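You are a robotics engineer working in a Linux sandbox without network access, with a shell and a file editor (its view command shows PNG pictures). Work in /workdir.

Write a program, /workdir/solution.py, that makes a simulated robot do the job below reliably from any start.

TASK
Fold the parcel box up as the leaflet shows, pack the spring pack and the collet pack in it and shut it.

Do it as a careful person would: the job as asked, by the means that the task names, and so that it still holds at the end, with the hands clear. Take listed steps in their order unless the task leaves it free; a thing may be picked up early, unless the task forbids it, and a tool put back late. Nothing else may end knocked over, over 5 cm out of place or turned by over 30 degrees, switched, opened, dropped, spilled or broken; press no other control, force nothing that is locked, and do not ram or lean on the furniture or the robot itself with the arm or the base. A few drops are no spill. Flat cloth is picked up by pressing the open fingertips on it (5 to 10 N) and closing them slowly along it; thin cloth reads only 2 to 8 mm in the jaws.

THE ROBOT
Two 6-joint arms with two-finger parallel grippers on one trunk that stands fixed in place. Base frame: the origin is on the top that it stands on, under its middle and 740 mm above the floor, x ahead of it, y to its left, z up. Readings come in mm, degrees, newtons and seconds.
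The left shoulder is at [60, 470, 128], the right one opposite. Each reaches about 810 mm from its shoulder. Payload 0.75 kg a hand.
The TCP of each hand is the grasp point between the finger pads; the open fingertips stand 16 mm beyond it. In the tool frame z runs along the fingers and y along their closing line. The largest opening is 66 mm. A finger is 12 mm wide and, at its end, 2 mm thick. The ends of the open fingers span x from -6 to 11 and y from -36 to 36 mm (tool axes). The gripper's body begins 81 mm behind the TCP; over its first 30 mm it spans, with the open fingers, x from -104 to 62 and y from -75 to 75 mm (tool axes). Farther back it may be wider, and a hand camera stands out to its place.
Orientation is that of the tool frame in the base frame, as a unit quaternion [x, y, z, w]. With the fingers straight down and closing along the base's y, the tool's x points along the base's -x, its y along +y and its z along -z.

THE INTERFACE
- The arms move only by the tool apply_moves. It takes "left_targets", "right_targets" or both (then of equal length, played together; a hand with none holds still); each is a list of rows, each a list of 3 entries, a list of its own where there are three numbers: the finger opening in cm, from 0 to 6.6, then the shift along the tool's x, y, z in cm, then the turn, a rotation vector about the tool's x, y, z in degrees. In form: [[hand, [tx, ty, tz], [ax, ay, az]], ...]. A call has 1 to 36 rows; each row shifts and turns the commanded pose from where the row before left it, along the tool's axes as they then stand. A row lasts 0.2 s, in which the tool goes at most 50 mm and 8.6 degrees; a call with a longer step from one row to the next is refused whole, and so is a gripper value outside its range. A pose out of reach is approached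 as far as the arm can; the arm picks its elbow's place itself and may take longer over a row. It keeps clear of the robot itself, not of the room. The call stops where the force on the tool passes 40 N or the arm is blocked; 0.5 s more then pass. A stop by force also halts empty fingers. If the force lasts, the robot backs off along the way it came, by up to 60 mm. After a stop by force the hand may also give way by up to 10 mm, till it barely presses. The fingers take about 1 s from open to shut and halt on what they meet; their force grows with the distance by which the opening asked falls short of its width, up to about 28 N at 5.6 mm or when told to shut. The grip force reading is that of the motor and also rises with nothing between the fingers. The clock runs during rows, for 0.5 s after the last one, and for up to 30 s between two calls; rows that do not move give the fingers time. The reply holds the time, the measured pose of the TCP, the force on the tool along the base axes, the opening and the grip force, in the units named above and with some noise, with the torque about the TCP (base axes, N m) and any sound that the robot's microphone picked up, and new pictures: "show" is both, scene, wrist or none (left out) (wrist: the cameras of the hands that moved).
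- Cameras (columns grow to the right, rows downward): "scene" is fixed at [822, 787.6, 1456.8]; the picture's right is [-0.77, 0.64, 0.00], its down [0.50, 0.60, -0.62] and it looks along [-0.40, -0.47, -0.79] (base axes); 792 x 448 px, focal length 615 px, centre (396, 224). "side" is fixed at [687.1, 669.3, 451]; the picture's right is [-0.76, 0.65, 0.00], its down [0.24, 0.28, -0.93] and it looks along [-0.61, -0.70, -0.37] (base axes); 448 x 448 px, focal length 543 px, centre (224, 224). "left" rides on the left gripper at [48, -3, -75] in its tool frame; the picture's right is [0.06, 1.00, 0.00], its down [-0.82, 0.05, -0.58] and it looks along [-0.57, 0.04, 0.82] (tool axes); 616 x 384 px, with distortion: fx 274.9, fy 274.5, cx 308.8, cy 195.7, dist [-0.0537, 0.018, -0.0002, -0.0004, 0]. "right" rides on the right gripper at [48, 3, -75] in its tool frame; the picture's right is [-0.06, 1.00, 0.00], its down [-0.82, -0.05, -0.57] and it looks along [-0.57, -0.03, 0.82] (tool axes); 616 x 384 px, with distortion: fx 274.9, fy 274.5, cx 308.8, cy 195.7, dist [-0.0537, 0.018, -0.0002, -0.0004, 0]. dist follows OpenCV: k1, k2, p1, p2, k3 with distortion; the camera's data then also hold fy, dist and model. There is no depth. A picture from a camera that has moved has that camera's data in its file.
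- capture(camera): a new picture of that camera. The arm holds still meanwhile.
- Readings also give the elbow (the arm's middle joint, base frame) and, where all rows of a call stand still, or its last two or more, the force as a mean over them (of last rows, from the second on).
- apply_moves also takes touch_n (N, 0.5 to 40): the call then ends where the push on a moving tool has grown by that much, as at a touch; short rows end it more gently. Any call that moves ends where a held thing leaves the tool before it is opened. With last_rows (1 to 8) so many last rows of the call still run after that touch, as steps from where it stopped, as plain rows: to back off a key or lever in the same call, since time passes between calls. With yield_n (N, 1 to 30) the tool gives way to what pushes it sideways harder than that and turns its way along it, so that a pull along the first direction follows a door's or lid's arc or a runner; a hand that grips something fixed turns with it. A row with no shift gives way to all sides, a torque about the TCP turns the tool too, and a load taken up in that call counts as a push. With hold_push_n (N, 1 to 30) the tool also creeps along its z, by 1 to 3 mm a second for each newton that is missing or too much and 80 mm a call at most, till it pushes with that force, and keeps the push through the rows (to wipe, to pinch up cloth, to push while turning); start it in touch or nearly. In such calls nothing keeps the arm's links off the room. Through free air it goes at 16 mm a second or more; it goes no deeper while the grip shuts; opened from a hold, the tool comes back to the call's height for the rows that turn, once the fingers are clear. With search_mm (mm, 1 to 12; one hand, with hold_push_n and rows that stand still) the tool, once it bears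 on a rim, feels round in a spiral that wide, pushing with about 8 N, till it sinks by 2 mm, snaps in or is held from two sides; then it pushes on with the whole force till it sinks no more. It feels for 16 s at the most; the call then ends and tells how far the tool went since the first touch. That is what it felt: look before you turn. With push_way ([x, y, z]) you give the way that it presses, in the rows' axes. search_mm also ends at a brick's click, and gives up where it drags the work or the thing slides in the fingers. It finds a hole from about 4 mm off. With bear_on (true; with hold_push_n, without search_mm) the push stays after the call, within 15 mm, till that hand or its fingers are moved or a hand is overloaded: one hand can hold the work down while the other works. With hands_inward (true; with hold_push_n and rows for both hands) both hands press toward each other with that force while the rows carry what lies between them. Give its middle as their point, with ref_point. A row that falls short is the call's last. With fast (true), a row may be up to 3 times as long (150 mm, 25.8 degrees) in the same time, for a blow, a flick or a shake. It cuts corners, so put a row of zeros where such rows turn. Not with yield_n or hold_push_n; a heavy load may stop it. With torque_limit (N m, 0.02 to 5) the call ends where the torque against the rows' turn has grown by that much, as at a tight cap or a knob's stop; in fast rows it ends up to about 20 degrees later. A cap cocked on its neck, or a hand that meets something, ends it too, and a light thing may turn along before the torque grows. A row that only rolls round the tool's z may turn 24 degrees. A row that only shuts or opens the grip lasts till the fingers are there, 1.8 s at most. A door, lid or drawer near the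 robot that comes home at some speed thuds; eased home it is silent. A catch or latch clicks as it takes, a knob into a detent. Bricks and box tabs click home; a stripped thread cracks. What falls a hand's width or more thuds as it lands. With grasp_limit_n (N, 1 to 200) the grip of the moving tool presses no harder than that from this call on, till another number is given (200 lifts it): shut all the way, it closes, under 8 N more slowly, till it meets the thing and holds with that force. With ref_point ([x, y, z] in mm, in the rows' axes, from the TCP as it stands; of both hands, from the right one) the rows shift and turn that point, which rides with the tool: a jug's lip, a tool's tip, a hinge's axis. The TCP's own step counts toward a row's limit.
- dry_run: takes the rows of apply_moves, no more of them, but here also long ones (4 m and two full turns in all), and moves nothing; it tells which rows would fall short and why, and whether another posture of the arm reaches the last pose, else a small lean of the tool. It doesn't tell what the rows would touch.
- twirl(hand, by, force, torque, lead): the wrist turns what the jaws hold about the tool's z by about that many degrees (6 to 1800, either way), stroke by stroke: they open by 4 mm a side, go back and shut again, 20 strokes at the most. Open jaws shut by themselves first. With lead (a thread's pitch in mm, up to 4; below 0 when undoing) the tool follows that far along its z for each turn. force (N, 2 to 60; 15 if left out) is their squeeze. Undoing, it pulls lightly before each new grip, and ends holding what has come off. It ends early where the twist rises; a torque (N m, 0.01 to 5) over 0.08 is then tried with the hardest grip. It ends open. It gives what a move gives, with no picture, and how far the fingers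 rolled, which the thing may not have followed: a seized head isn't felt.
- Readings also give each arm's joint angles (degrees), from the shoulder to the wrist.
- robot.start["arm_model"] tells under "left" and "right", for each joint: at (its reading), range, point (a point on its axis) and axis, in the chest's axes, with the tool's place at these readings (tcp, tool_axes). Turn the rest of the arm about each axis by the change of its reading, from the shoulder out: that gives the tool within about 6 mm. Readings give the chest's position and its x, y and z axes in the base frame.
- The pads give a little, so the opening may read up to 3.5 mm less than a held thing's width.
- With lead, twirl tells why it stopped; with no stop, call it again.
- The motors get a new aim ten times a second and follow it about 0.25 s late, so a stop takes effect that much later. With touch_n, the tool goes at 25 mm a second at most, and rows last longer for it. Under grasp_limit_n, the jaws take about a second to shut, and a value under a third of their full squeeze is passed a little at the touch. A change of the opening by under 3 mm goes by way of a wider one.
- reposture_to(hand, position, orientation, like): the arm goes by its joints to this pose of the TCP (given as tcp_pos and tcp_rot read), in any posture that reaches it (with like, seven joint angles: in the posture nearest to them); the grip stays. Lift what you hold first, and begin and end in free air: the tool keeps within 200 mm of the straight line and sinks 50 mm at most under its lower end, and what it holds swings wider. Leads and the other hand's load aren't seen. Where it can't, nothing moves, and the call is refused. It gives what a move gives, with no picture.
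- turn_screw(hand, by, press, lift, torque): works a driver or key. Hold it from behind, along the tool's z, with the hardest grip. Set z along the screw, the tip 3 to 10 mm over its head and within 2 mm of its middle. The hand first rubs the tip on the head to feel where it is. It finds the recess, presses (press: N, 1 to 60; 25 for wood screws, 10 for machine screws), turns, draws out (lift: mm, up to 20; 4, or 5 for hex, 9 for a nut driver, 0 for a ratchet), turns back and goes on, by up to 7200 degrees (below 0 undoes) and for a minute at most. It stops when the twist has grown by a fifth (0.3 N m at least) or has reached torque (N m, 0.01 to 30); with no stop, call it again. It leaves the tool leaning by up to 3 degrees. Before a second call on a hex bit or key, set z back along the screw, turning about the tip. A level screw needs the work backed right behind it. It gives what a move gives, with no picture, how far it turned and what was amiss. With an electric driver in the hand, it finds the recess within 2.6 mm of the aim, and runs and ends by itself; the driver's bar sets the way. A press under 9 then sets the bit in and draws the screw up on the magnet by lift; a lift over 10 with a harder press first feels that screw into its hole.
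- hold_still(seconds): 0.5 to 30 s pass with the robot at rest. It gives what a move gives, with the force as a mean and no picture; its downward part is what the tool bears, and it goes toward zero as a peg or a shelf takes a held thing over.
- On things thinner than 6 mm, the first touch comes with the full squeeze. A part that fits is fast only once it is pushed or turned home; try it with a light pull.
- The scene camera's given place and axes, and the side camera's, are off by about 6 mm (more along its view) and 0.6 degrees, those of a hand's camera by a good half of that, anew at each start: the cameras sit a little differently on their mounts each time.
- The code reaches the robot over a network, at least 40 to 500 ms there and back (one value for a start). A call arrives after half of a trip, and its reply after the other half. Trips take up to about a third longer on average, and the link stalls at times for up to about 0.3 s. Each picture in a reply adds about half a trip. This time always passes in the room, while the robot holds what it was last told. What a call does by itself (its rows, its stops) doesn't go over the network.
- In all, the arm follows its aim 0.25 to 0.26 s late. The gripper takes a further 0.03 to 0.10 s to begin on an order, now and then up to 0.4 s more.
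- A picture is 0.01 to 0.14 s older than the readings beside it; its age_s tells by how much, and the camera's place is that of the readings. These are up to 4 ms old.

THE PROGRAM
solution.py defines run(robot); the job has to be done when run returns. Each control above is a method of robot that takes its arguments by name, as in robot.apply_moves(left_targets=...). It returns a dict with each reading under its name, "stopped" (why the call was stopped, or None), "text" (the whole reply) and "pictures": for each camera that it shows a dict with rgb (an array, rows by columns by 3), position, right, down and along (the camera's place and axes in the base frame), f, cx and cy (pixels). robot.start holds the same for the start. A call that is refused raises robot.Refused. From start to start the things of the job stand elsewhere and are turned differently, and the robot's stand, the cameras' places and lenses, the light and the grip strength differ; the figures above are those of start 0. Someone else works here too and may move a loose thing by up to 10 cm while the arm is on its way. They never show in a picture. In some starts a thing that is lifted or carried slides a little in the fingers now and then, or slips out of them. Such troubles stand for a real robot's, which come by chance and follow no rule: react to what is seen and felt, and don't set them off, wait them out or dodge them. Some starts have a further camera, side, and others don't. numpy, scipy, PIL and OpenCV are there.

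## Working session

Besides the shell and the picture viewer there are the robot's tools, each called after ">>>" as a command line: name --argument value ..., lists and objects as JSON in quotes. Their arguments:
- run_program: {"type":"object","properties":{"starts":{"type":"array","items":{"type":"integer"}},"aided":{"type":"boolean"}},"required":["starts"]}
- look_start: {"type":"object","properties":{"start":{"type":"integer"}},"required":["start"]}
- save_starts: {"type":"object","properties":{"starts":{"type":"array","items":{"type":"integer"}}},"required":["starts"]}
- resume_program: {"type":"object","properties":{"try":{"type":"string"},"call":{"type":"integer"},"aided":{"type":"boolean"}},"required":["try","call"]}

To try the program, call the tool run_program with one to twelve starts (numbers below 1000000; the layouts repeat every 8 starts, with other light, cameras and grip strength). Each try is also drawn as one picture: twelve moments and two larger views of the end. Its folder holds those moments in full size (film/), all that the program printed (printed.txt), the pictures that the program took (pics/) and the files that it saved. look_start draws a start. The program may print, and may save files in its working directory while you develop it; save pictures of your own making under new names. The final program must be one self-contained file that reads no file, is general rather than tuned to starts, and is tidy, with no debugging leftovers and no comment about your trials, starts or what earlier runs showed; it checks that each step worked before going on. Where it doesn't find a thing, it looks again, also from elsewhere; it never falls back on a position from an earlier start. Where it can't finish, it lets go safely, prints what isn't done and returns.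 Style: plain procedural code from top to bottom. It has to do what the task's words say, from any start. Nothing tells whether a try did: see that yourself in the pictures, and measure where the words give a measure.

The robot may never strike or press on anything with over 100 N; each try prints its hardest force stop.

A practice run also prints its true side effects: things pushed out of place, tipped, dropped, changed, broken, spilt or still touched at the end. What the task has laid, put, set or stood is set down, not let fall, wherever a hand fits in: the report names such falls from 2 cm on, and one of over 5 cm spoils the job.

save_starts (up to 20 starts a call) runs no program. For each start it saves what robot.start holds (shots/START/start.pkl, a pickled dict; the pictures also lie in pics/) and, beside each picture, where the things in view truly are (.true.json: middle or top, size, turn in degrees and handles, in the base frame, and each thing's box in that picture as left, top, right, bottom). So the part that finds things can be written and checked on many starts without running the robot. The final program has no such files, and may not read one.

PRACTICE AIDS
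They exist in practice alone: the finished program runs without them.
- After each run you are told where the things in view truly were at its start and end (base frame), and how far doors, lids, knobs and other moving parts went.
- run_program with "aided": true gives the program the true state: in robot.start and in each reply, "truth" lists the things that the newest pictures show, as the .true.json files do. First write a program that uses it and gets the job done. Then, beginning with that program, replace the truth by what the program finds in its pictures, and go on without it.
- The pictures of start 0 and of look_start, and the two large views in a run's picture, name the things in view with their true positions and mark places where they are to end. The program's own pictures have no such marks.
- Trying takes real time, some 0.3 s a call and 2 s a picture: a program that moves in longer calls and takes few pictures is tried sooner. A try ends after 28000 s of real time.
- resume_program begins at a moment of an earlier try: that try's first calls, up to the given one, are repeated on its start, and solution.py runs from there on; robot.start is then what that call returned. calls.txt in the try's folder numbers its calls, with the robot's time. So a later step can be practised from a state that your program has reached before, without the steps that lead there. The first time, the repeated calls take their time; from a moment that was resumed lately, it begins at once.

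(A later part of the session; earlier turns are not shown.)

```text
truly, at the end (base frame, mm): parcel box middle [233.0, 76.0, 2.0], turned -177.0 degrees; spring pack middle [237.0, 43.0, 12.0], turned -178.0 degrees; parcel box inside top [233.0, 74.0, 3.0], turned -177.0 degrees; collet pack middle [231.0, 110.0, 12.0], turned -177.0 degrees; parcel box wall top middle [227.0, 169.0, 55.0], turned to 83.2 degrees (shut 90.0, open 0.0); parcel box front wall middle [227.0, 172.0, 28.0], turned to 89.5 degrees (shut 90.0, open 0.0); parcel box inner wall middle [228.0, 165.0, 29.0], turned to 96.0 degrees (shut 90.0, open 0.0); parcel box left front ear middle [290.0, 173.0, 28.0], turned to 89.6 degrees (shut 90.0, open 0.0); parcel box lid flap middle [228.0, 162.0, 26.0], turned to 88.7 degrees (shut 90.0, open 0.0); parcel box back wall middle [239.0, -20.0, 28.0], turned to 90.4 degrees (shut 90.0, open 0.0); parcel box left back ear middle [301.0, -13.0, 28.0], turned to 90.0 degrees (shut 90.0, open 0.0); parcel box right front ear middle [165.0, 165.0, 28.0], turned to 89.6 degrees (shut 90.0, open 0.0); parcel box right back ear middle [177.0, -21.0, 28.0], turned to 90.0 degrees (shut 90.0, open 0.0); parcel box lid middle [233.0, 71.0, 51.0], turned to 91.6 degrees (shut 90.0, open 0.0); parcel box left lid wing middle [321.0, 79.0, 30.0], turned to 88.0 degrees (shut 90.0, open 0.0); parcel box left side middle [325.0, 81.0, 28.0], turned to 89.4 degrees (shut 90.0, open 0.0)
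truly, parts that move: parcel box lid flap turns from 90 (shut) to 0 (open) degrees: 0 at the start, -9.7 to 124.3 on the way, 88.7 at the end; parcel box left lid wing turns from 90 (shut) to 0 (open) degrees: 0 at the start, 0 to 108.5 on the way, 88 at the end; parcel box lid turns from 90 (shut) to 0 (open) degrees: -0 at the start, -1.5 to 91.6 on the way, 91.6 at the end; parcel box right lid wing turns from 90 (shut) to 0 (open) degrees: 0 at the start, 0 to 107.3 on the way, 88 at the end; parcel box left back ear turns from 90 (shut) to 0 (open) degrees: 0 at the start, -1.1 to 139.7 on the way, 90 at the end; parcel box back wall turns from 90 (shut) to 0 (open) degrees: -0 at the start, -0.8 to 90.5 on the way, 90.4 at the end; parcel box inner wall turns from 90 (shut) to 0 (open) degrees: -0 at the start, -0 to 100.9 on the way, 96 at the end; parcel box left front ear turns from 90 (shut) to 0 (open) degrees: -0 at the start, -1.1 to 140.6 on the way, 89.6 at the end
The box is folded, packed and shut.

start 133: the program ran to its end; ended at 971 s after 358 calls; force stops 0; side effects: none; picture: runs/088_start133/film.png
truly, at the start (base frame, mm): parcel box middle [212.0, 14.0, 2.0], turned -169.0 degrees; spring pack middle [4.0, 331.0, 9.0], turned 149.0 degrees; parcel box inside top [212.0, 12.0, 3.0], turned -169.0 degrees; collet pack middle [189.0, 345.0, 9.0], turned -164.0 degrees; parcel box lid flap middle [280.0, -334.0, 2.0], turned to 0.0 degrees (shut 90.0, open 0.0); parcel box left lid wing middle [364.0, -206.0, 2.0], turned to 0.0 degrees (shut 90.0, open 0.0); parcel box lid middle [258.0, -223.0, 2.0], turned to 0.0 degrees (shut 90.0, open 0.0); parcel box right lid wing middle [153.0, -247.0, 2.0], turned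 to 0.0 degrees (shut 90.0, open 0.0); parcel box inner wall middle [177.0, 193.0, 2.0], turned to -0.0 degrees (shut 90.0, open 0.0); parcel box left front ear middle [304.0, 157.0, 2.0], turned to -0.0 degrees (shut 90.0, open 0.0); parcel box wall top middle [182.0, 164.0, 2.0], turned to -0.0 degrees (shut 90.0, open 0.0); parcel box left back ear middle [351.0, -84.0, 2.0], turned to 0.0 degrees (shut 90.0, open 0.0); parcel box back wall middle [235.0, -107.0, 2.0], turned to -0.0 degrees (shut 90.0, open 0.0)
truly, at the end (base frame, mm): parcel box middle [238.0, 74.0, 2.0], turned -173.0 degrees; spring pack middle [243.0, 41.0, 12.0], turned -174.0 degrees; parcel box inside top [238.0, 72.0, 3.0], turned -173.0 degrees; collet pack middle [238.0, 108.0, 12.0], turned -172.0 degrees; parcel box wall top middle [227.0, 167.0, 55.0], turned to 84.1 degrees (shut 90.0, open 0.0); parcel box front wall middle [226.0, 170.0, 28.0], turned to 89.5 degrees (shut 90.0, open 0.0); parcel box inner wall middle [227.0, 163.0, 29.0], turned to 95.1 degrees (shut 90.0, open 0.0); parcel box back wall middle [250.0, -21.0, 28.0], turned to 90.4 degrees (shut 90.0, open 0.0); parcel box left front ear middle [289.0, 175.0, 28.0], turned to 89.6 degrees (shut 90.0, open 0.0); parcel box lid flap middle [227.0, 160.0, 28.0], turned to 89.5 degrees (shut 90.0, open 0.0); parcel box left back ear middle [312.0, -11.0, 28.0], turned to 90.0 degrees (shut 90.0, open 0.0); parcel box right front ear middle [165.0, 159.0, 28.0], turned to 89.6 degrees (shut 90.0, open 0.0); parcel box right back ear middle [188.0, -26.0, 28.0], turned to 90.0 degrees (shut 90.0, open 0.0); parcel box lid middle [239.0, 70.0, 53.0], turned to 90.8 degrees (shut 90.0, open 0.0); parcel box left lid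 wing middle [325.0, 84.0, 32.0], turned to 88.0 degrees (shut 90.0, open 0.0); parcel box left side middle [329.0, 86.0, 28.0], turned to 89.3 degrees (shut 90.0, open 0.0)
truly, parts that move: parcel box lid flap turns from 90 (shut) to 0 (open) degrees: 0 at the start, -10 to 120.9 on the way, 89.5 at the end; parcel box left lid wing turns from 90 (shut) to 0 (open) degrees: 0 at the start, 0 to 108.7 on the way, 88 at the end; parcel box lid turns from 90 (shut) to 0 (open) degrees: 0 at the start, -1.5 to 90.8 on the way, 90.8 at the end; parcel box right lid wing turns from 90 (shut) to 0 (open) degrees: 0 at the start, -0.4 to 107.8 on the way, 88 at the end; parcel box inner wall turns from 90 (shut) to 0 (open) degrees: -0 at the start, -0 to 100.1 on the way, 95.1 at the end; parcel box left front ear turns from 90 (shut) to 0 (open) degrees: -0 at the start, -1.2 to 139.9 on the way, 89.6 at the end; parcel box wall top turns from 90 (shut) to 0 (open) degrees: -0 at the start, -0.5 to 97.2 on the way, 84.1 at the end; parcel box left back ear turns from 90 (shut) to 0 (open) degrees: 0 at the start, -1.2 to 138.4 on the way, 90 at the end
The box is folded, packed and shut.

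start 134: the program ran to its end; ended at 1076 s after 373 calls; force stops 0; side effects: none; picture: runs/088_start134/film.png
truly, at the start (base frame, mm): parcel box middle [201.0, 37.0, 2.0], turned -166.0 degrees; spring pack middle [-2.0, 275.0, 9.0], turned 139.0 degrees; parcel box inside top [202.0, 35.0, 3.0], turned -166.0 degrees; collet pack middle [223.0, 327.0, 9.0], turned 151.0 degrees; parcel box left side middle [316.0, 65.0, 2.0], turned to 0.0 degrees (shut 90.0, open 0.0); parcel box left back ear middle [345.0, -54.0, 2.0], turned to 0.0 degrees (shut 90.0, open 0.0); parcel box back wall middle [230.0, -83.0, 2.0], turned to -0.0 degrees (shut 90.0, open 0.0); parcel box left front ear middle [287.0, 184.0, 2.0], turned to -0.0 degrees (shut 90.0, open 0.0); parcel box front wall middle [172.0, 157.0, 2.0], turned to -0.0 degrees (shut 90.0, open 0.0); parcel box left lid wing middle [364.0, -175.0, 2.0], turned to 0.0 degrees (shut 90.0, open 0.0); parcel box right side middle [86.0, 9.0, 2.0], turned to 0.0 degrees (shut 90.0, open 0.0); parcel box lid middle [258.0, -197.0, 2.0], turned to 0.0 degrees (shut 90.0, open 0.0); parcel box right back ear middle [116.0, -110.0, 2.0], turned to 0.0 degrees (shut 90.0, open 0.0); parcel box wall top middle [165.0, 186.0, 2.0], turned to -0.0 degrees (shut 90.0, open 0.0); parcel box inner wall middle [158.0, 214.0, 2.0], turned to -0.0 degrees (shut 90.0, open 0.0); parcel box right front ear middle [57.0, 128.0, 2.0], turned to -0.0 degrees (shut 90.0, open 0.0)
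truly, at the end (base frame, mm): parcel box middle [234.0, 77.0, 2.0], turned -174.0 degrees; spring pack middle [237.0, 43.0, 12.0], turned -175.0 degrees; parcel box inside top [234.0, 75.0, 3.0], turned -174.0 degrees; collet pack middle [229.0, 109.0, 12.0], turned -173.0 degrees; parcel box wall top middle [224.0, 170.0, 55.0], turned to 84.8 degrees (shut 90.0, open 0.0); parcel box front wall middle [223.0, 173.0, 28.0], turned to 89.5 degrees (shut 90.0, open 0.0); parcel box inner wall middle [224.0, 166.0, 29.0], turned to 94.4 degrees (shut 90.0, open 0.0); parcel box back wall middle [245.0, -19.0, 28.0], turned to 90.4 degrees (shut 90.0, open 0.0); parcel box left front ear middle [286.0, 177.0, 28.0], turned to 89.6 degrees (shut 90.0, open 0.0); parcel box lid flap middle [224.0, 163.0, 26.0], turned to 88.8 degrees (shut 90.0, open 0.0); parcel box left back ear middle [307.0, -9.0, 28.0], turned to 90.0 degrees (shut 90.0, open 0.0); parcel box right front ear middle [162.0, 163.0, 28.0], turned to 89.6 degrees (shut 90.0, open 0.0); parcel box right back ear middle [183.0, -23.0, 28.0], turned to 90.0 degrees (shut 90.0, open 0.0); parcel box lid middle [235.0, 72.0, 51.0], turned to 91.5 degrees (shut 90.0, open 0.0); parcel box left lid wing middle [322.0, 85.0, 30.0], turned to 88.0 degrees (shut 90.0, open 0.0); parcel box left side middle [325.0, 87.0, 28.0], turned to 89.4 degrees (shut 90.0, open 0.0)
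truly, parts that move: parcel box left side turns from 90 (shut) to 0 (open) degrees: 0 at the start, 0 to 91.5 on the way, 89.4 at the end; parcel box left back ear turns from 90 (shut) to 0 (open) degrees: 0 at the start, -1 to 139.3 on the way, 90 at the end; parcel box back wall turns from 90 (shut) to 0 (open) degrees: -0 at the start, -0.3 to 90.5 on the way, 90.4 at the end; parcel box left front ear turns from 90 (shut) to 0 (open) degrees: -0 at the start, -1 to 139.7 on the way, 89.6 at the end; parcel box front wall turns from 90 (shut) to 0 (open) degrees: -0 at the start, -0.6 to 96.2 on the way, 89.5 at the end; parcel box left lid wing turns from 90 (shut) to 0 (open) degrees: 0 at the start, -0.1 to 108.4 on the way, 88 at the end; parcel box right side turns from 90 (shut) to 0 (open) degrees: 0 at the start, 0 to 91.5 on the way, 89.4 at the end; parcel box lid turns from 90 (shut) to 0 (open) degrees: 0 at the start, -1.8 to 91.5 on the way, 91.5 at the end
The box is folded, packed and shut.

start 135: the program ran to its end; ended at 955 s after 359 calls; force stops 1, the hardest at 40 N; side effects: none; picture: runs/088_start135/film.png
truly, at the start (base frame, mm): parcel box middle [158.0, 7.0, 2.0], turned -3.0 degrees; spring pack middle [270.0, -292.0, 9.0], turned -15.0 degrees; parcel box inside top [158.0, 8.0, 3.0], turned -3.0 degrees; collet pack middle [35.0, -340.0, 9.0], turned 22.0 degrees; parcel box inner wall middle [150.0, -176.0, 2.0], turned to -0.0 degrees (shut 90.0, open 0.0); parcel box lid flap middle [173.0, 361.0, 2.0], turned to 0.0 degrees (shut 90.0, open 0.0); parcel box right lid wing middle [276.0, 246.0, 2.0], turned to 0.0 degrees (shut 90.0, open 0.0); parcel box wall top middle [151.0, -146.0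, 2.0], turned to -0.0 degrees (shut 90.0, open 0.0); parcel box right front ear middle [270.0, -121.0, 2.0], turned to -0.0 degrees (shut 90.0, open 0.0); parcel box front wall middle [152.0, -116.0, 2.0], turned to -0.0 degrees (shut 90.0, open 0.0); parcel box lid middle [168.0, 248.0, 2.0], turned to 0.0 degrees (shut 90.0, open 0.0); parcel box left front ear middle [34.0, -111.0, 2.0], turned to -0.0 degrees (shut 90.0, open 0.0); parcel box right back ear middle [281.0, 124.0, 2.0], turned to 0.0 degrees (shut 90.0, open 0.0)
truly, at the end (base frame, mm): parcel box middle [230.0, -80.0, 2.0], turned -4.0 degrees; spring pack middle [234.0, -46.0, 12.0], turned -4.0 degrees; parcel box inside top [230.0, -79.0, 3.0], turned -4.0 degrees; collet pack middle [227.0, -114.0, 12.0], turned -4.0 degrees; parcel box wall top middle [225.0, -174.0, 55.0], turned to 84.5 degrees (shut 90.0, open 0.0); parcel box front wall middle [224.0, -177.0, 28.0], turned to 89.5 degrees (shut 90.0, open 0.0); parcel box inner wall middle [225.0, -170.0, 29.0], turned to 94.6 degrees (shut 90.0, open 0.0); parcel box lid flap middle [225.0, -167.0, 29.0], turned to 89.6 degrees (shut 90.0, open 0.0); parcel box right front ear middle [287.0, -178.0, 28.0], turned to 89.6 degrees (shut 90.0, open 0.0); parcel box back wall middle [236.0, 16.0, 28.0], turned to 90.5 degrees (shut 90.0, open 0.0); parcel box right back ear middle [298.0, 9.0, 28.0], turned to 90.0 degrees (shut 90.0, open 0.0); parcel box left front ear middle [162.0, -170.0, 28.0], turned to 89.6 degrees (shut 90.0, open 0.0); parcel box left back ear middle [174.0, 16.0, 28.0], turned to 90.0 degrees (shut 90.0, open 0.0); parcel box lid middle [231.0, -76.0, 53.0], turned to 90.7 degrees (shut 90.0, open 0.0); parcel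 box right lid wing middle [318.0, -84.0, 32.0], turned to 88.0 degrees (shut 90.0, open 0.0); parcel box right side middle [322.0, -86.0, 28.0], turned to 89.3 degrees (shut 90.0, open 0.0)
truly, parts that move: parcel box inner wall turns from 90 (shut) to 0 (open) degrees: -0 at the start, -4.4 to 100.5 on the way, 94.6 at the end; parcel box lid flap turns from 90 (shut) to 0 (open) degrees: 0 at the start, -10 to 129.5 on the way, 89.6 at the end; parcel box right lid wing turns from 90 (shut) to 0 (open) degrees: 0 at the start, -0.3 to 108.4 on the way, 88 at the end; parcel box wall top turns from 90 (shut) to 0 (open) degrees: -0 at the start, -0.5 to 97.4 on the way, 84.5 at the end; parcel box right front ear turns from 90 (shut) to 0 (open) degrees: -0 at the start, -1.3 to 141.5 on the way, 89.6 at the end; parcel box front wall turns from 90 (shut) to 0 (open) degrees: -0 at the start, -0.3 to 96.1 on the way, 89.5 at the end; parcel box lid turns from 90 (shut) to 0 (open) degrees: 0 at the start, -1.5 to 90.7 on the way, 90.7 at the end; parcel box left front ear turns from 90 (shut) to 0 (open) degrees: -0 at the start, -1.1 to 145.2 on the way, 89.6 at the end
Trouble with the far side wall: stopped in row 2 (right hand): the force on the tool passed its limit at 40 N (the readings are from after the stop); the commanded pose is now the measured one.
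The box is folded, packed and shut.
```

```bash
cd /workdir; cat runs/088_start131/printed.txt; ls runs/088_start131 runs/088_start131/pics | tail -40; tail -70 runs/088_start131/calls.txt | cut -c1-220
```

```text
Trouble with packing the spring pack: a pose was out of reach.
Trouble with packing the spring pack: a pose was out of reach.
Trouble with packing the spring pack: a pose was out of reach.
Trouble with packing the spring pack: a pose was out of reach.
Trouble with packing the spring pack: a pose was out of reach.
Giving up, as packing the spring pack keeps going wrong. Not done: packing the spring pack, packing the collet pack, tucking the wings in, shutting the lid.
396_scene.json
396_scene.png
397_left.json
397_left.png
397_right.json
397_right.png
399_left.json
399_left.png
401_scene.json
401_scene.png
402_left.json
402_left.png
402_right.json
402_right.png
404_left.json
404_left.png
417_left.json
417_left.png
417_right.json
417_right.png
419_scene.json
419_scene.png
420_left.json
420_left.png
420_right.json
420_right.png
422_left.json
422_left.png
424_scene.json
424_scene.png
425_left.json
425_left.png
425_right.json
425_right.png
427_left.json
427_left.png
439_left.json
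439_left.png
439_right.json
439_right.png
329 983.3 s apply_moves
330 983.6 s capture
331 984.8 s apply_moves
332 992.7 s apply_moves
333 993.8 s apply_moves
334 996.5 s apply_moves
335 998.1 s apply_moves
336 999.7 s apply_moves
337 1001.3 s apply_moves
338 1002.9 s apply_moves
339 1004.5 s apply_moves
340 1006.7 s apply_moves
341 1008.9 s apply_moves
342 1012.3 s apply_moves
343 1013.9 s apply_moves
344 1017.8 s apply_moves
345 1018.8 s apply_moves
346 1020.6 s apply_moves
347 1020.9 s capture
348 1022.1 s apply_moves
349 1033.2 s apply_moves
350 1034.2 s apply_moves
351 1041.7 s apply_moves
352 1042.0 s capture
353 1043.2 s apply_moves
354 1050.6 s apply_moves
355 1051.6 s apply_moves
356 1054.4 s apply_moves
357 1056.2 s apply_moves
358 1057.4 s apply_moves
359 1059.0 s apply_moves
360 1060.6 s apply_moves
361 1062.2 s apply_moves
362 1063.8 s apply_moves
363 1066.0 s apply_moves
364 1068.2 s apply_moves
365 1071.8 s apply_moves
366 1073.4 s apply_moves
367 1077.2 s apply_moves
368 1078.2 s apply_moves
369 1080.1 s apply_moves
370 1080.4 s capture
371 1081.5 s apply_moves
372 1092.7 s apply_moves
373 1093.7 s apply_moves
374 1100.9 s apply_moves
375 1101.2 s capture
376 1102.4 s apply_moves
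377 1110.3 s apply_moves
378 1111.3 s apply_moves
379 1113.9 s apply_moves
380 1115.5 s apply_moves
381 1117.2 s apply_moves
382 1118.8 s apply_moves
383 1120.4 s apply_moves
384 1122.0 s apply_moves
385 1124.3 s apply_moves
386 1126.5 s apply_moves
387 1129.9 s apply_moves
388 1131.5 s apply_moves
389 1135.3 s apply_moves
390 1136.3 s apply_moves
391 1139.3 s apply_moves
392 1140.9 s apply_moves
393 1142.5 s apply_moves
394 1144.1 s apply_moves
395 1146.3 s apply_moves
396 1148.5 s apply_moves
397 1150.1 s apply_moves
398 1151.7 s apply_moves
```

View /workdir/runs/088_start131/film.png

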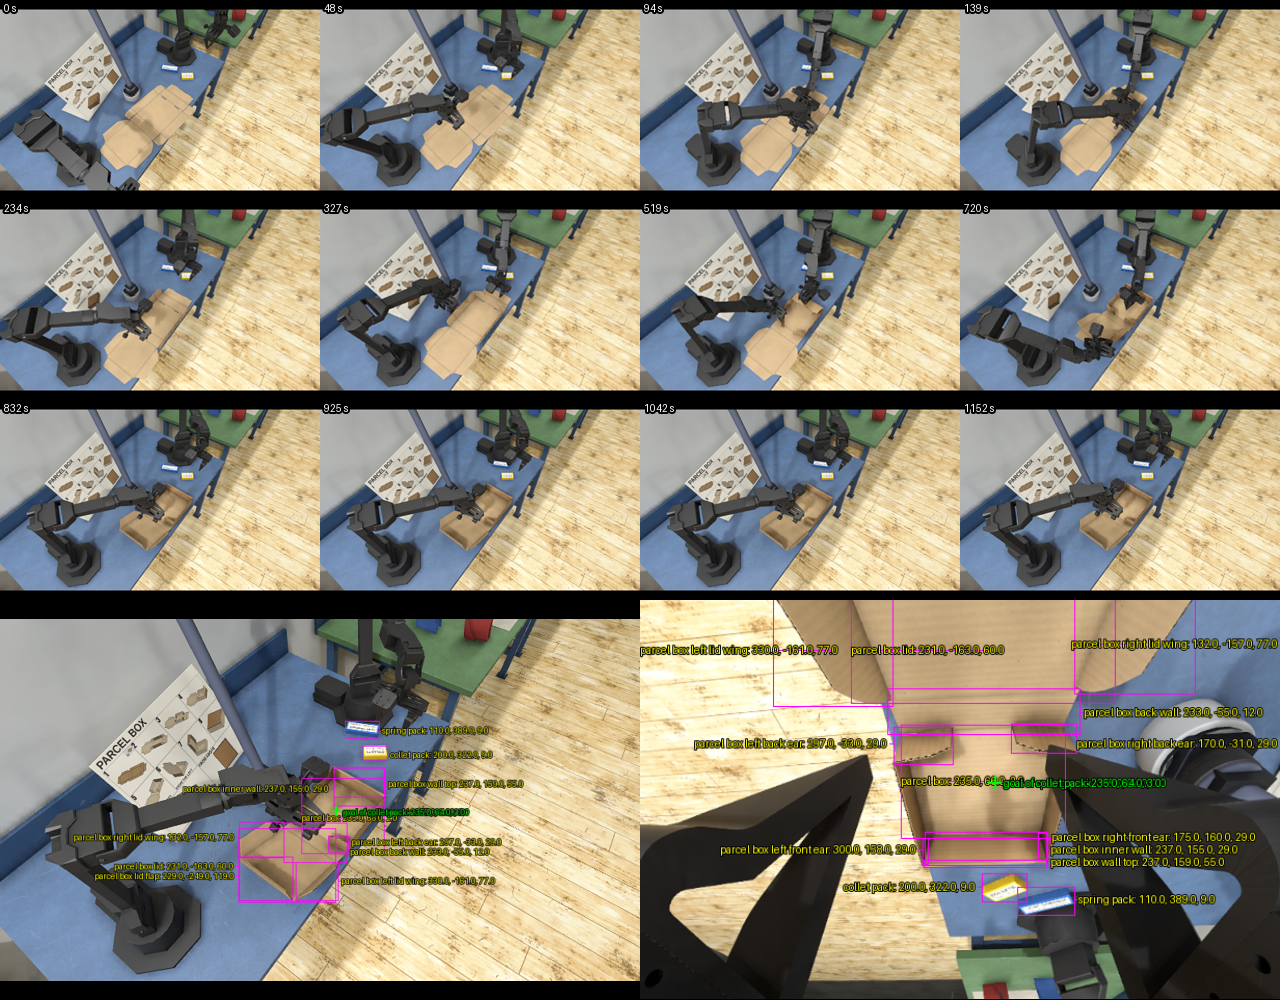

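```bash
cd /workdir && sed -n 1085,1275p solution.py
```

```text
    """Pinch the lid's flap and bend it over."""
    h, k = S['F'], S['K']
    hold = holding_pose(h, 0, -30, 30)
    hover(K=(raised(lid_grasp(58), 80), 50), F=(raised(hold, 90), 0))
    hold_down(h, hold, 20)
    move({k: [(lid_grasp(56), 50)]}, free=[k])
    move({k: [(lid_grasp(), 50), (lid_grasp(), 0)]}, rest=4)
    check_grip(k, 0.8, 6)
    move({k: [(lid_grasp(back=23, lid=3, flap=t), 0) for t in np.linspace(S['folds']['flap'], 120, 13)]}, step=15)
    move({k: [(lid_grasp(back=23, lid=3, flap=t), 0) for t in range(110, 59, -10)]}, step=15)
    move({k: [(None, 40)]}, rest=3)
    move({k: [(lid_grasp(70, back=23, lid=3, flap=58), 40)]})
    lift_off(h, hold)


# ---- Packing ----

def pack_grasp(P):
    """The grasp from above across a pack that lies at pose P."""
    P = inv(S['box']) @ P
    return tool(P[:3, 3] + 3 * UP, -UP, -P[:3, 0] * np.copysign(1, P[0, 0]), (3, 0, 16))


def at_base(P):
    return np.linalg.norm(from_base(P[:3, 3])) < 122


def leaning_out(spot, lean):
    """The pose that puts the fingertips on this spot, leaning away from the arm's own base."""
    B = inv(S['box'])
    out = B[:3, :3] @ unit(from_base(spot))
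    out = unit([max(out[0], 0.25), out[1], 0])
    return tool(at(B, spot), -tilted(out, lean), -out, (-2, 0, 16))


def over_pack(P, height):
    """The pose and opening from which the front hand's camera looks down on a pack."""
    if at_base(P):
        return leaning_out(P[:3, 3] - from_base(P[:3, 3]) + 135 * unit(from_base(P[:3, 3])) + height * UP, 35), 66
    return raised(pack_grasp(P), height) @ mat([27, 0, 0]), 66


def in_box(P):
    return np.abs(at(inv(S['box']), P[:3, 3])).max() < 80


def see_pack(name, P):
    """A pack's pose, if the front hand's camera shows it lying flat near P."""
    clear, P = search_pack(glance([S['F']])[0], name, P[:3, 3], 60, 1.25, 3 * in_box(P))
    return P if clear > 0.3 else None


def inspect_pack(name, P):
    """Look at a pack's supposed place from right above; give its pose, if it is there."""
    hover(F=over_pack(P, 115))
    return see_pack(name, P)


def find_pack(name):
    """Seek a pack in the scene picture and from the hands' cameras, and give its pose."""
    for spot in (None, (130, 270, 190), (0, 270, 190), (50, 380, 120), (120, 400, 120)):
        if spot is None:
            go_to_rest()
        else:
            hover(F=over_pack(mat([spot[0], spot[1] * S['box'][1, 1], 0]), spot[2]))
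        finds = [search_pack(view, name, S['box'][:3, 3] * [0.8, 3, 0], 420, 2.5, 0) for view in (scene_view(), *glance(HANDS))]
        for clear, P in sorted(finds, key=lambda find: -find[0]):
            P = inspect_pack(name, P) if clear > 0.08 else None
            if P is not None:
                return P
    raise Mishap(f'the {name} pack is not to be seen')


def way_clear(name, P, other, beside):
    """The shortest shift of a pack that gives the fingers room: beside the arm's own base, the box's walls and the other pack."""
    grid = np.arange(-144, 145, 6)
    shifts = np.stack(np.meshgrid(grid, grid, [0]), -1).reshape(-1, 3)
    shifts = shifts[np.argsort(np.linalg.norm(shifts, axis=1))]

    def room(shifts, tall, low):
        spots = np.array([(x, y, 0) for x in np.linspace(-1, 1, 7) for y in (-1, 0, 1)])
        reach = np.abs(at(inv(S['box']), at(P, spots * tall) + shifts[:, None])[..., :2]).max(2)
        near = np.abs(at(inv(beside), at(P, spots * low) + shifts[:, None])[..., :2]) - [PACKS[other][0] / 2, 22.5]
        return np.minimum(88 - reach if in_box(P) else reach - 99, near.max(2)).min(1)

    ends, size = P[:3, 3] + shifts, (PACKS[name][0] / 2, 22.5, 0)
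    spare = np.minimum(room(shifts, (25, 52, 0), (14, 37, 0)), np.linalg.norm(from_base(ends), axis=1) - 200)
    passage = np.min([room(shifts * t, size, size) for t in (0.25, 0.5, 0.75, 1)], 0)
    good = (spare > 18) & (passage >= min(passage[0], 5)) & (ends[:, 0] > 15) & (ends[:, 0] < 300)
    return None if spare[0] > 0 else shifts[good.argmax()]


def draw_pack(P, shift):
    """Draw a pack along the bench under two fingertips."""
    h, B, radius = S['F'], inv(S['box']), from_base(P[:3, 3])
    distance = np.linalg.norm(radius)
    spot = P[:3, 3] + np.clip(140 / distance - 1, 0, 0.12) * radius + 18 * UP
    across = B[:3, :3] @ P[:3, 1] * np.copysign(1, P[:3, 1] @ radius)
    press = leaning_out(spot, 25) if distance < 230 else tool(at(B, spot), -UP, -across, (-2, 0, 16))
    hover(F=(raised(press, 95), 30))
    hold_down(h, press, 9)
    move({h: [(pressed(h, mat(1.04 * shift) @ press, -9 * UP), 30)]}, step=10, rest=2)
    lift_off(h, mat(shift) @ press)


def draw_from_base(name, P):
    """Draw a pack away from the arm's own base by the corner that sticks out, pressing as far in as the arm lets the fingertips go."""
    def distance(p):
        return np.linalg.norm(from_base(p))

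    h, middle = S['F'], P[:3, 3] + 18 * UP
    corner = max((at(P, [x * (PACKS[name][0] / 2 - 3), y * 19.5, 18]) for x in (1, -1) for y in (1, -1)), key=distance)
    for spot in np.linspace(middle, corner, 40):
        press = leaning_out(spot, 35)
        if distance(at(fk(S[h], solve(h, press) - S[h]['off'])[0], [0, 0, 16])) > np.clip(distance(corner) - 12, 112, 122):
            break
    else:
        raise Mishap(f"the {name} pack lies out of reach, under the arm's base")
    shift = 60 * unit(from_base(spot))
    hover(F=(press @ mat([0, 0, -90]), 0))
    move({h: [(press @ mat([0, 0, -14]), 0)]}, free=[h])
    move({h: [(press, 0), (pressed(h, press, -5 * UP), 0)]}, step=4, rest=2)
    move({h: [(pressed(h, mat(shift) @ press, -5 * UP), 0)]}, step=5, rest=2)
    lift_off(h, mat(shift) @ press)


def carry_pack(name, P):
    """Take a pack up and set it down in the free half of the box; give its place there."""
    h = S['F']
    move({h: [over_pack(P, 25)]}, free=[h])
    P, before = see_pack(name, P), P
    if P is None or apart(P, before)[0] > 6:
        raise Mishap(f'the {name} pack has moved')
    taken = any(at(inv(S['box']), Q[:3, 3])[1] < 0 for Q in S['packed'].values())
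    place = mat(at(S['box'], [0, 33 if taken else -33, 3]), frame(UP, S['box'][:3, 0]))
    grasp, put = pack_grasp(P), pack_grasp(place)
    move({h: [(raised(grasp, 22), 60)]}, step=10)
    move({h: [(grasp, 60)]}, step=5, touch_n=22)
    move({h: [(None, 0)]}, rest=3)
    check_grip(h, 40, 48)
    gate = put if in_box(P) else tool([0, 135, 6], -UP, [-1, 0, 0], (3, 0, 16))
    move({h: [(raised(T, 75), 0) for T in (grasp, gate, put)]})
    check_grip(h, 40, 48)
    move({h: [(raised(put, 26), 0)]}, free=[h])
    move({h: [(put, 0)]}, step=5)
    check_grip(h, 40, 48)
    move({h: [(None, 54)]}, rest=3)
    move({h: [(raised(put, 85), 54)]})
    return place


def put_pack(name):
    """Make room for the fingers round a pack and carry it into the box; give its place there."""
    other = next(n for n in PACKS if n != name)
    beside = S['packed'][other] if other in S['packed'] else find_pack(other)
    for _ in range(5):
        P = find_pack(name)
        shift = way_clear(name, P, other, beside)
        if shift is not None and in_box(P):
            return P
        if at_base(P):
            draw_from_base(name, P)
        elif shift is None or not shift.any():
            return carry_pack(name, P)
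        else:
            draw_pack(P, shift)
        look([S['folds']])
    raise Mishap(f'the {name} pack does not come clear')


def fill_box(*names):
    """Put in each of these packs that is not yet there, and see that all of them lie flat in the box."""
    for name in names:
        if name not in S['packed']:
            S['packed'][name] = put_pack(name)
    for name in names[::-1]:
        P = inspect_pack(name, S['packed'].pop(name))
        if P is None or not in_box(P):
            raise Mishap(f'the {name} pack does not lie in its place')
        S['packed'][name] = P


# ---- Shutting the lid ----

def lid_frame(back, lid):
    """The lid's frame: origin in the middle of its crease, y along it toward the flap, z out of its outer face."""
    return panel_pose('lid', dict(back=back, lid=lid)) @ mat([0, -149.5, 1.5], np.diag([1.0, -1, -1]))


def raised_lid(angle):
    """The lid's frame when it is lifted to this angle from the bench; the back wall takes most of the angle, till it stands."""
```

```bash
cd /workdir && cat dev/exp10.py; cat dev/dbg.py; cat dev/build.sh
```

```text
def run(robot):
    try:
        if 'BLOB' in globals() and robot.start['t'] > 1:
            first = restore(robot, BLOB)
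        else:
            first = 0
            begin(Counted(robot))
            if not any(attempt('the survey', survey) for _ in range(3)):
                raise Stuck('the flat blank cannot be made out')
            look([S['folds']])
        for i, (what, *step) in list(enumerate(stages()))[first:globals().get('LAST', 99)]:
            if i in globals().get('ONLY', range(99)):
                checkpoint(i)
                print('--', i, what, S['robot'].n)
                secure(what, *step)
        print('DONE')
    except (Stuck, Mishap) as e:
        print('STUCK', e)
    finally:
        dump()


import pickle, sys
np.set_printoptions(suppress=True, linewidth=200, precision=1)
SHOWN, LOG, DBG = {}, [], dict(G=np.eye(4), truth=False, snaps=True)


def print(*a):
    import builtins
    with open('story.txt', 'a') as f:
        builtins.print(*a, file=f)
    if DBG.get('mock') or not str(a[0]).startswith((' ', '[', '--', 'calib')):
        builtins.print(*a)


def slim(r):
    pics = {c: {**p, 'rgb': cv2.imencode('.jpg', np.asarray(p['rgb'])[:, :, ::-1], [cv2.IMWRITE_JPEG_QUALITY, 97 if c != 'scene' else 85, cv2.IMWRITE_JPEG_SAMPLING_FACTOR, 0x111111])[1]} for c, p in (r.get('pictures') or {}).items()}
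    return {**r, 'pictures': pics}


def record(r, tag=''):
    if not DBG.get('mock'):
        LOG.append(dict(r=slim(r), tag=tag, box=S.get('box', np.eye(4)), folds=dict(S['folds']), **{h: dict(q=S[h]['q'], goal=S[h]['goal'], cam=camera_pose(h, S[h]['q']) if 'mount' in S[h] else None, gain=S[h].get('traits', [None])[0], true=true_pose(h), aim=goal(h)) for h in HANDS}))


def dump():
    pickle.dump(dict(log=LOG, start=slim(S['robot'].start), G=DBG['G']), open('log.pkl', 'wb'))


def key_of(n, mirror):
    w = n.replace('parcel box ', '').split()
    s = (1 if w[0] == 'left' else -1) * mirror
    if w[0] in ('left', 'right'):
        return ('side', s) if w[1] == 'side' else ('wing', s) if w[-1] == 'wing' else ('ear', s, 1 if w[1] == 'front' else -1)
    return {'front wall': 'front', 'wall top': 'top', 'inner wall': 'inner', 'back wall': 'back', 'lid': 'lid', 'lid flap': 'flap'}.get(' '.join(w))


def short(k):
    return k if isinstance(k, str) else k[0][0] + ''.join('+' if x > 0 else '-' for x in k[1:])


def true_state(r):
    things = {t['name']: t for t in r.get('truth') or []}
    P, Q = [], []
    for n, p in (('', (0, 0)), (' left side', (-91.2, 0)), (' right side', (91.2, 0)), (' front wall', (0, -96.6)), (' back wall', (0, 96.6))):
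        t = things.get('parcel box' + n)
        if t:
            P.append(p); Q.append(t['pivot' if n else 'centre'][:2])
    B = None
    if len(P) > 1:
        P, Q = np.array(P) @ [1, 1j], np.array(Q) @ [1, 1j]
        yaw = np.angle(((Q - Q.mean()) * np.conj(P - P.mean())).sum())
        c = Q.mean() - P.mean() * np.exp(1j * yaw)
        B = DBG['G'] @ plan_frame(c.real, c.imag, yaw)
    mirror = round(np.linalg.det((S['box'] if B is None else B)[:3, :3]))
    return B, {key_of(n, mirror): t['now'] for n, t in things.items() if 'now' in t and n.startswith('parcel box ')}, things


def box_err(B, T):
    D = inv(T) @ B
    return np.r_[D[:2, 3], np.degrees(np.arctan2(D[1, 0], D[0, 0]))]


def changes(folds):
    new = {k: v for k, v in folds.items() if abs(v - SHOWN.get(k, 0)) > 2.5}
    SHOWN.update(new)
    return sorted(f'{short(k)}={v:.0f}' for k, v in new.items())


def snap(tag='', cam='scene'):
    if DBG.get('mock') or not DBG['snaps']:
        return
    r = S['robot'].capture(camera=cam)
    record(r, tag)
    B, folds, things = true_state(r)
    tilt = things.get('parcel box', {}).get('tilt')
    print(f"  [{len(LOG)}] {tag}", '' if B is None else box_err(B, S['box']), f'tilt{tilt}' if tilt else '', *changes(folds), *[l for l in S['last']['text'].split('\n') if 'heard' in l.lower()])


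def calibrated(n):
    B = true_state(S['last'])[0]
    if B is not None:
        DBG['G'] = S['box'] @ inv(B)
    print('calibrated', n, S['box'][:2, 3], *[np.degrees(S[h]['off']) for h in HANDS])


def mock_folds(**k):
    if DBG.get('mock'):
        S['folds'].update(k)


def looked(creases, q, box, fit, expected):
    B, folds, things = true_state(S['last'])
    LOG[-1].update(tag='look', creases=list(creases), expected=expected)
    print(f"[{len(LOG)}] t={S['last']['t']:.0f} look q{q:.2f}", box[:2, 3], f'moved{box_err(box, expected[1])}' if B is None else f"err{box_err(box, B)} moved{box_err(B, expected[1])}", *[f"{short(k)}:{fit[k]:.0f}" + (f"/{folds[k]:.0f}" if k in folds else '') for k in creases], '|', *changes(folds))
    if DBG['truth'] and B is not None:
        box[:] = B
        fit.update(folds)


def where(h, tip=(0, 0, 16)):
    if DBG.get('mock'):
        return
    B = S['box']
    tip = np.array(tip, float) * [1, np.linalg.det(B[:3, :3]), 1]
    g = at(inv(B), at(fk(S[h], S[h]['goal'])[0], tip))
    p = at(inv(B), at(true_pose(h), tip))
    print(f"      {h[0]} at{p} off{p - g} F{np.array(S['last'][h + '_wrist_force']) @ B[:3, :3]} g{S['last'][h + '_grip_width']}")


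def packed(name, clear, P):
    t = true_state(S['last'])[2].get(name + ' pack') if not DBG.get('mock') else None
    LOG[-1].update(tag='pack ' + name)
    print(f'  [{len(LOG)}] {name} clear {clear:.2f}', P if P is None else P[:3, 3], P if P is None else round(np.degrees(np.arctan2(P[1, 0], P[0, 0]))), t and (at(DBG['G'], t['centre']), t.get('turn', t.get('yaw')), t.get('tilt')))


def trace():
    import traceback
    print('    in', *[f'{f.name}:{f.lineno}' for f in traceback.extract_tb(sys.exc_info()[2])[1:]])


def edge(tag, h, name, along, width, sign):
    if DBG.get('mock'):
        return
    B, f, things = true_state(S['last'])
    if name not in f:
        return
    out = np.array([*PANELS[name][2], 0.0])
    e, way = on_panel(name, f, along, width, -1)
    n = np.cross(np.cross(out, UP), way)
    p = at(inv(S['box'] if B is None else B) @ true_pose(h), np.array([3, sign * S[h]['grip'] / 2 * np.linalg.det(S['box'][:3, :3]), 16]))
    F = lambda h: (np.array(S["last"][h + "_wrist_force"]) @ S["box"][:3, :3]).round()
    print(f'  {short(name)} {tag} r{(p - e) @ way:5.1f} n{(p - e) @ n:4.1f} F{F(h)} H{F([k for k in HANDS if k != h][0])}', *[f'{short(k)}={v:.0f}' for k, v in f.items() if abs(v) > 0.6 and (k == name or isinstance(k, str))], '' if B is None else box_err(B, S['box']))


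class Counted:
    def __init__(self, robot, n=0):
        self.robot, self.n, self.start, self.Refused = robot, n, robot.start, robot.Refused

    def __getattr__(self, name):
        def call(**k):
            self.n += 1
            return getattr(self.robot, name)(**k)
        return call


def checkpoint(i):
    if not DBG.get('mock'):
        pickle.dump(dict(S={k: v for k, v in S.items() if k not in ('robot', 'last', 'dbg')}, G=DBG['G'], n=S['robot'].n, i=i), open(f'ck{i}.pkl', 'wb'))


def restore(robot, blob):
    import base64
    ck = pickle.loads(base64.b64decode(blob))
    S.update(ck['S'], robot=Counted(robot, ck['n']), last=robot.start)
    DBG['G'] = ck['G']
    S.setdefault('packed', {}); S.setdefault('fallen', False)
    return ck['i'] + globals().get('SKIP', 0)


def fault(h, grasp, gate, put):
    """Drop the pack on purpose at the next listed b."""
    if globals().get('DROPS'):
        t = DROPS.pop(0)
        if t is not None:
            move({h: [(raised(T, 75), 0) for T in (grasp, gate, tool([0, t, 6], -UP, [-1, 0, 0], (3, 0, 16)))]})
            move({h: [(None, 52)]}, rest=2)
            move({h: [(None, 0)]}, rest=2)
            check_grip(h, 40, 48)


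def tips(tag):
    """Fingertips (a, l, d) in the lid's true frame."""
    if DBG.get('mock'):
        return
    r = S['robot'].capture(camera='scene')
    record(r, tag)
    B, f, things = true_state(r)
    SHOWN.update(f)
    L = inv((S['box'] if B is None else B) @ lid_frame(SHOWN['back'], SHOWN['lid']))
    m = np.linalg.det(S['box'][:3, :3])
    pts = [at(L @ true_pose(h), [3, y * S['last'][h + '_grip_width'] / 2, 16]) * [1, 1, -1] for h, y in ((S['F'], 0), (S['K'], 1), (S['K'], -1))]
    pts[1:] = sorted(pts[1:], key=lambda p: -p[0])
    print(f'  {tag:8s}', '' if B is None else box_err(B, S['box']), f"t{things.get('parcel box', {}).get('tilt')}", *[f'{short(k)}={SHOWN[k]:.0f}' for k in ('back', 'lid', ('wing', 1), ('wing', -1))], *[p.round().astype(int) for p in pts])
#!/bin/bash
cd /workdir; cat dev/a_core.py dev/b_card.py dev/c_see.py dev/d_steps.py dev/e_lid.py dev/f_main.py dev/dbg.py dev/$1.py > solution.py
```

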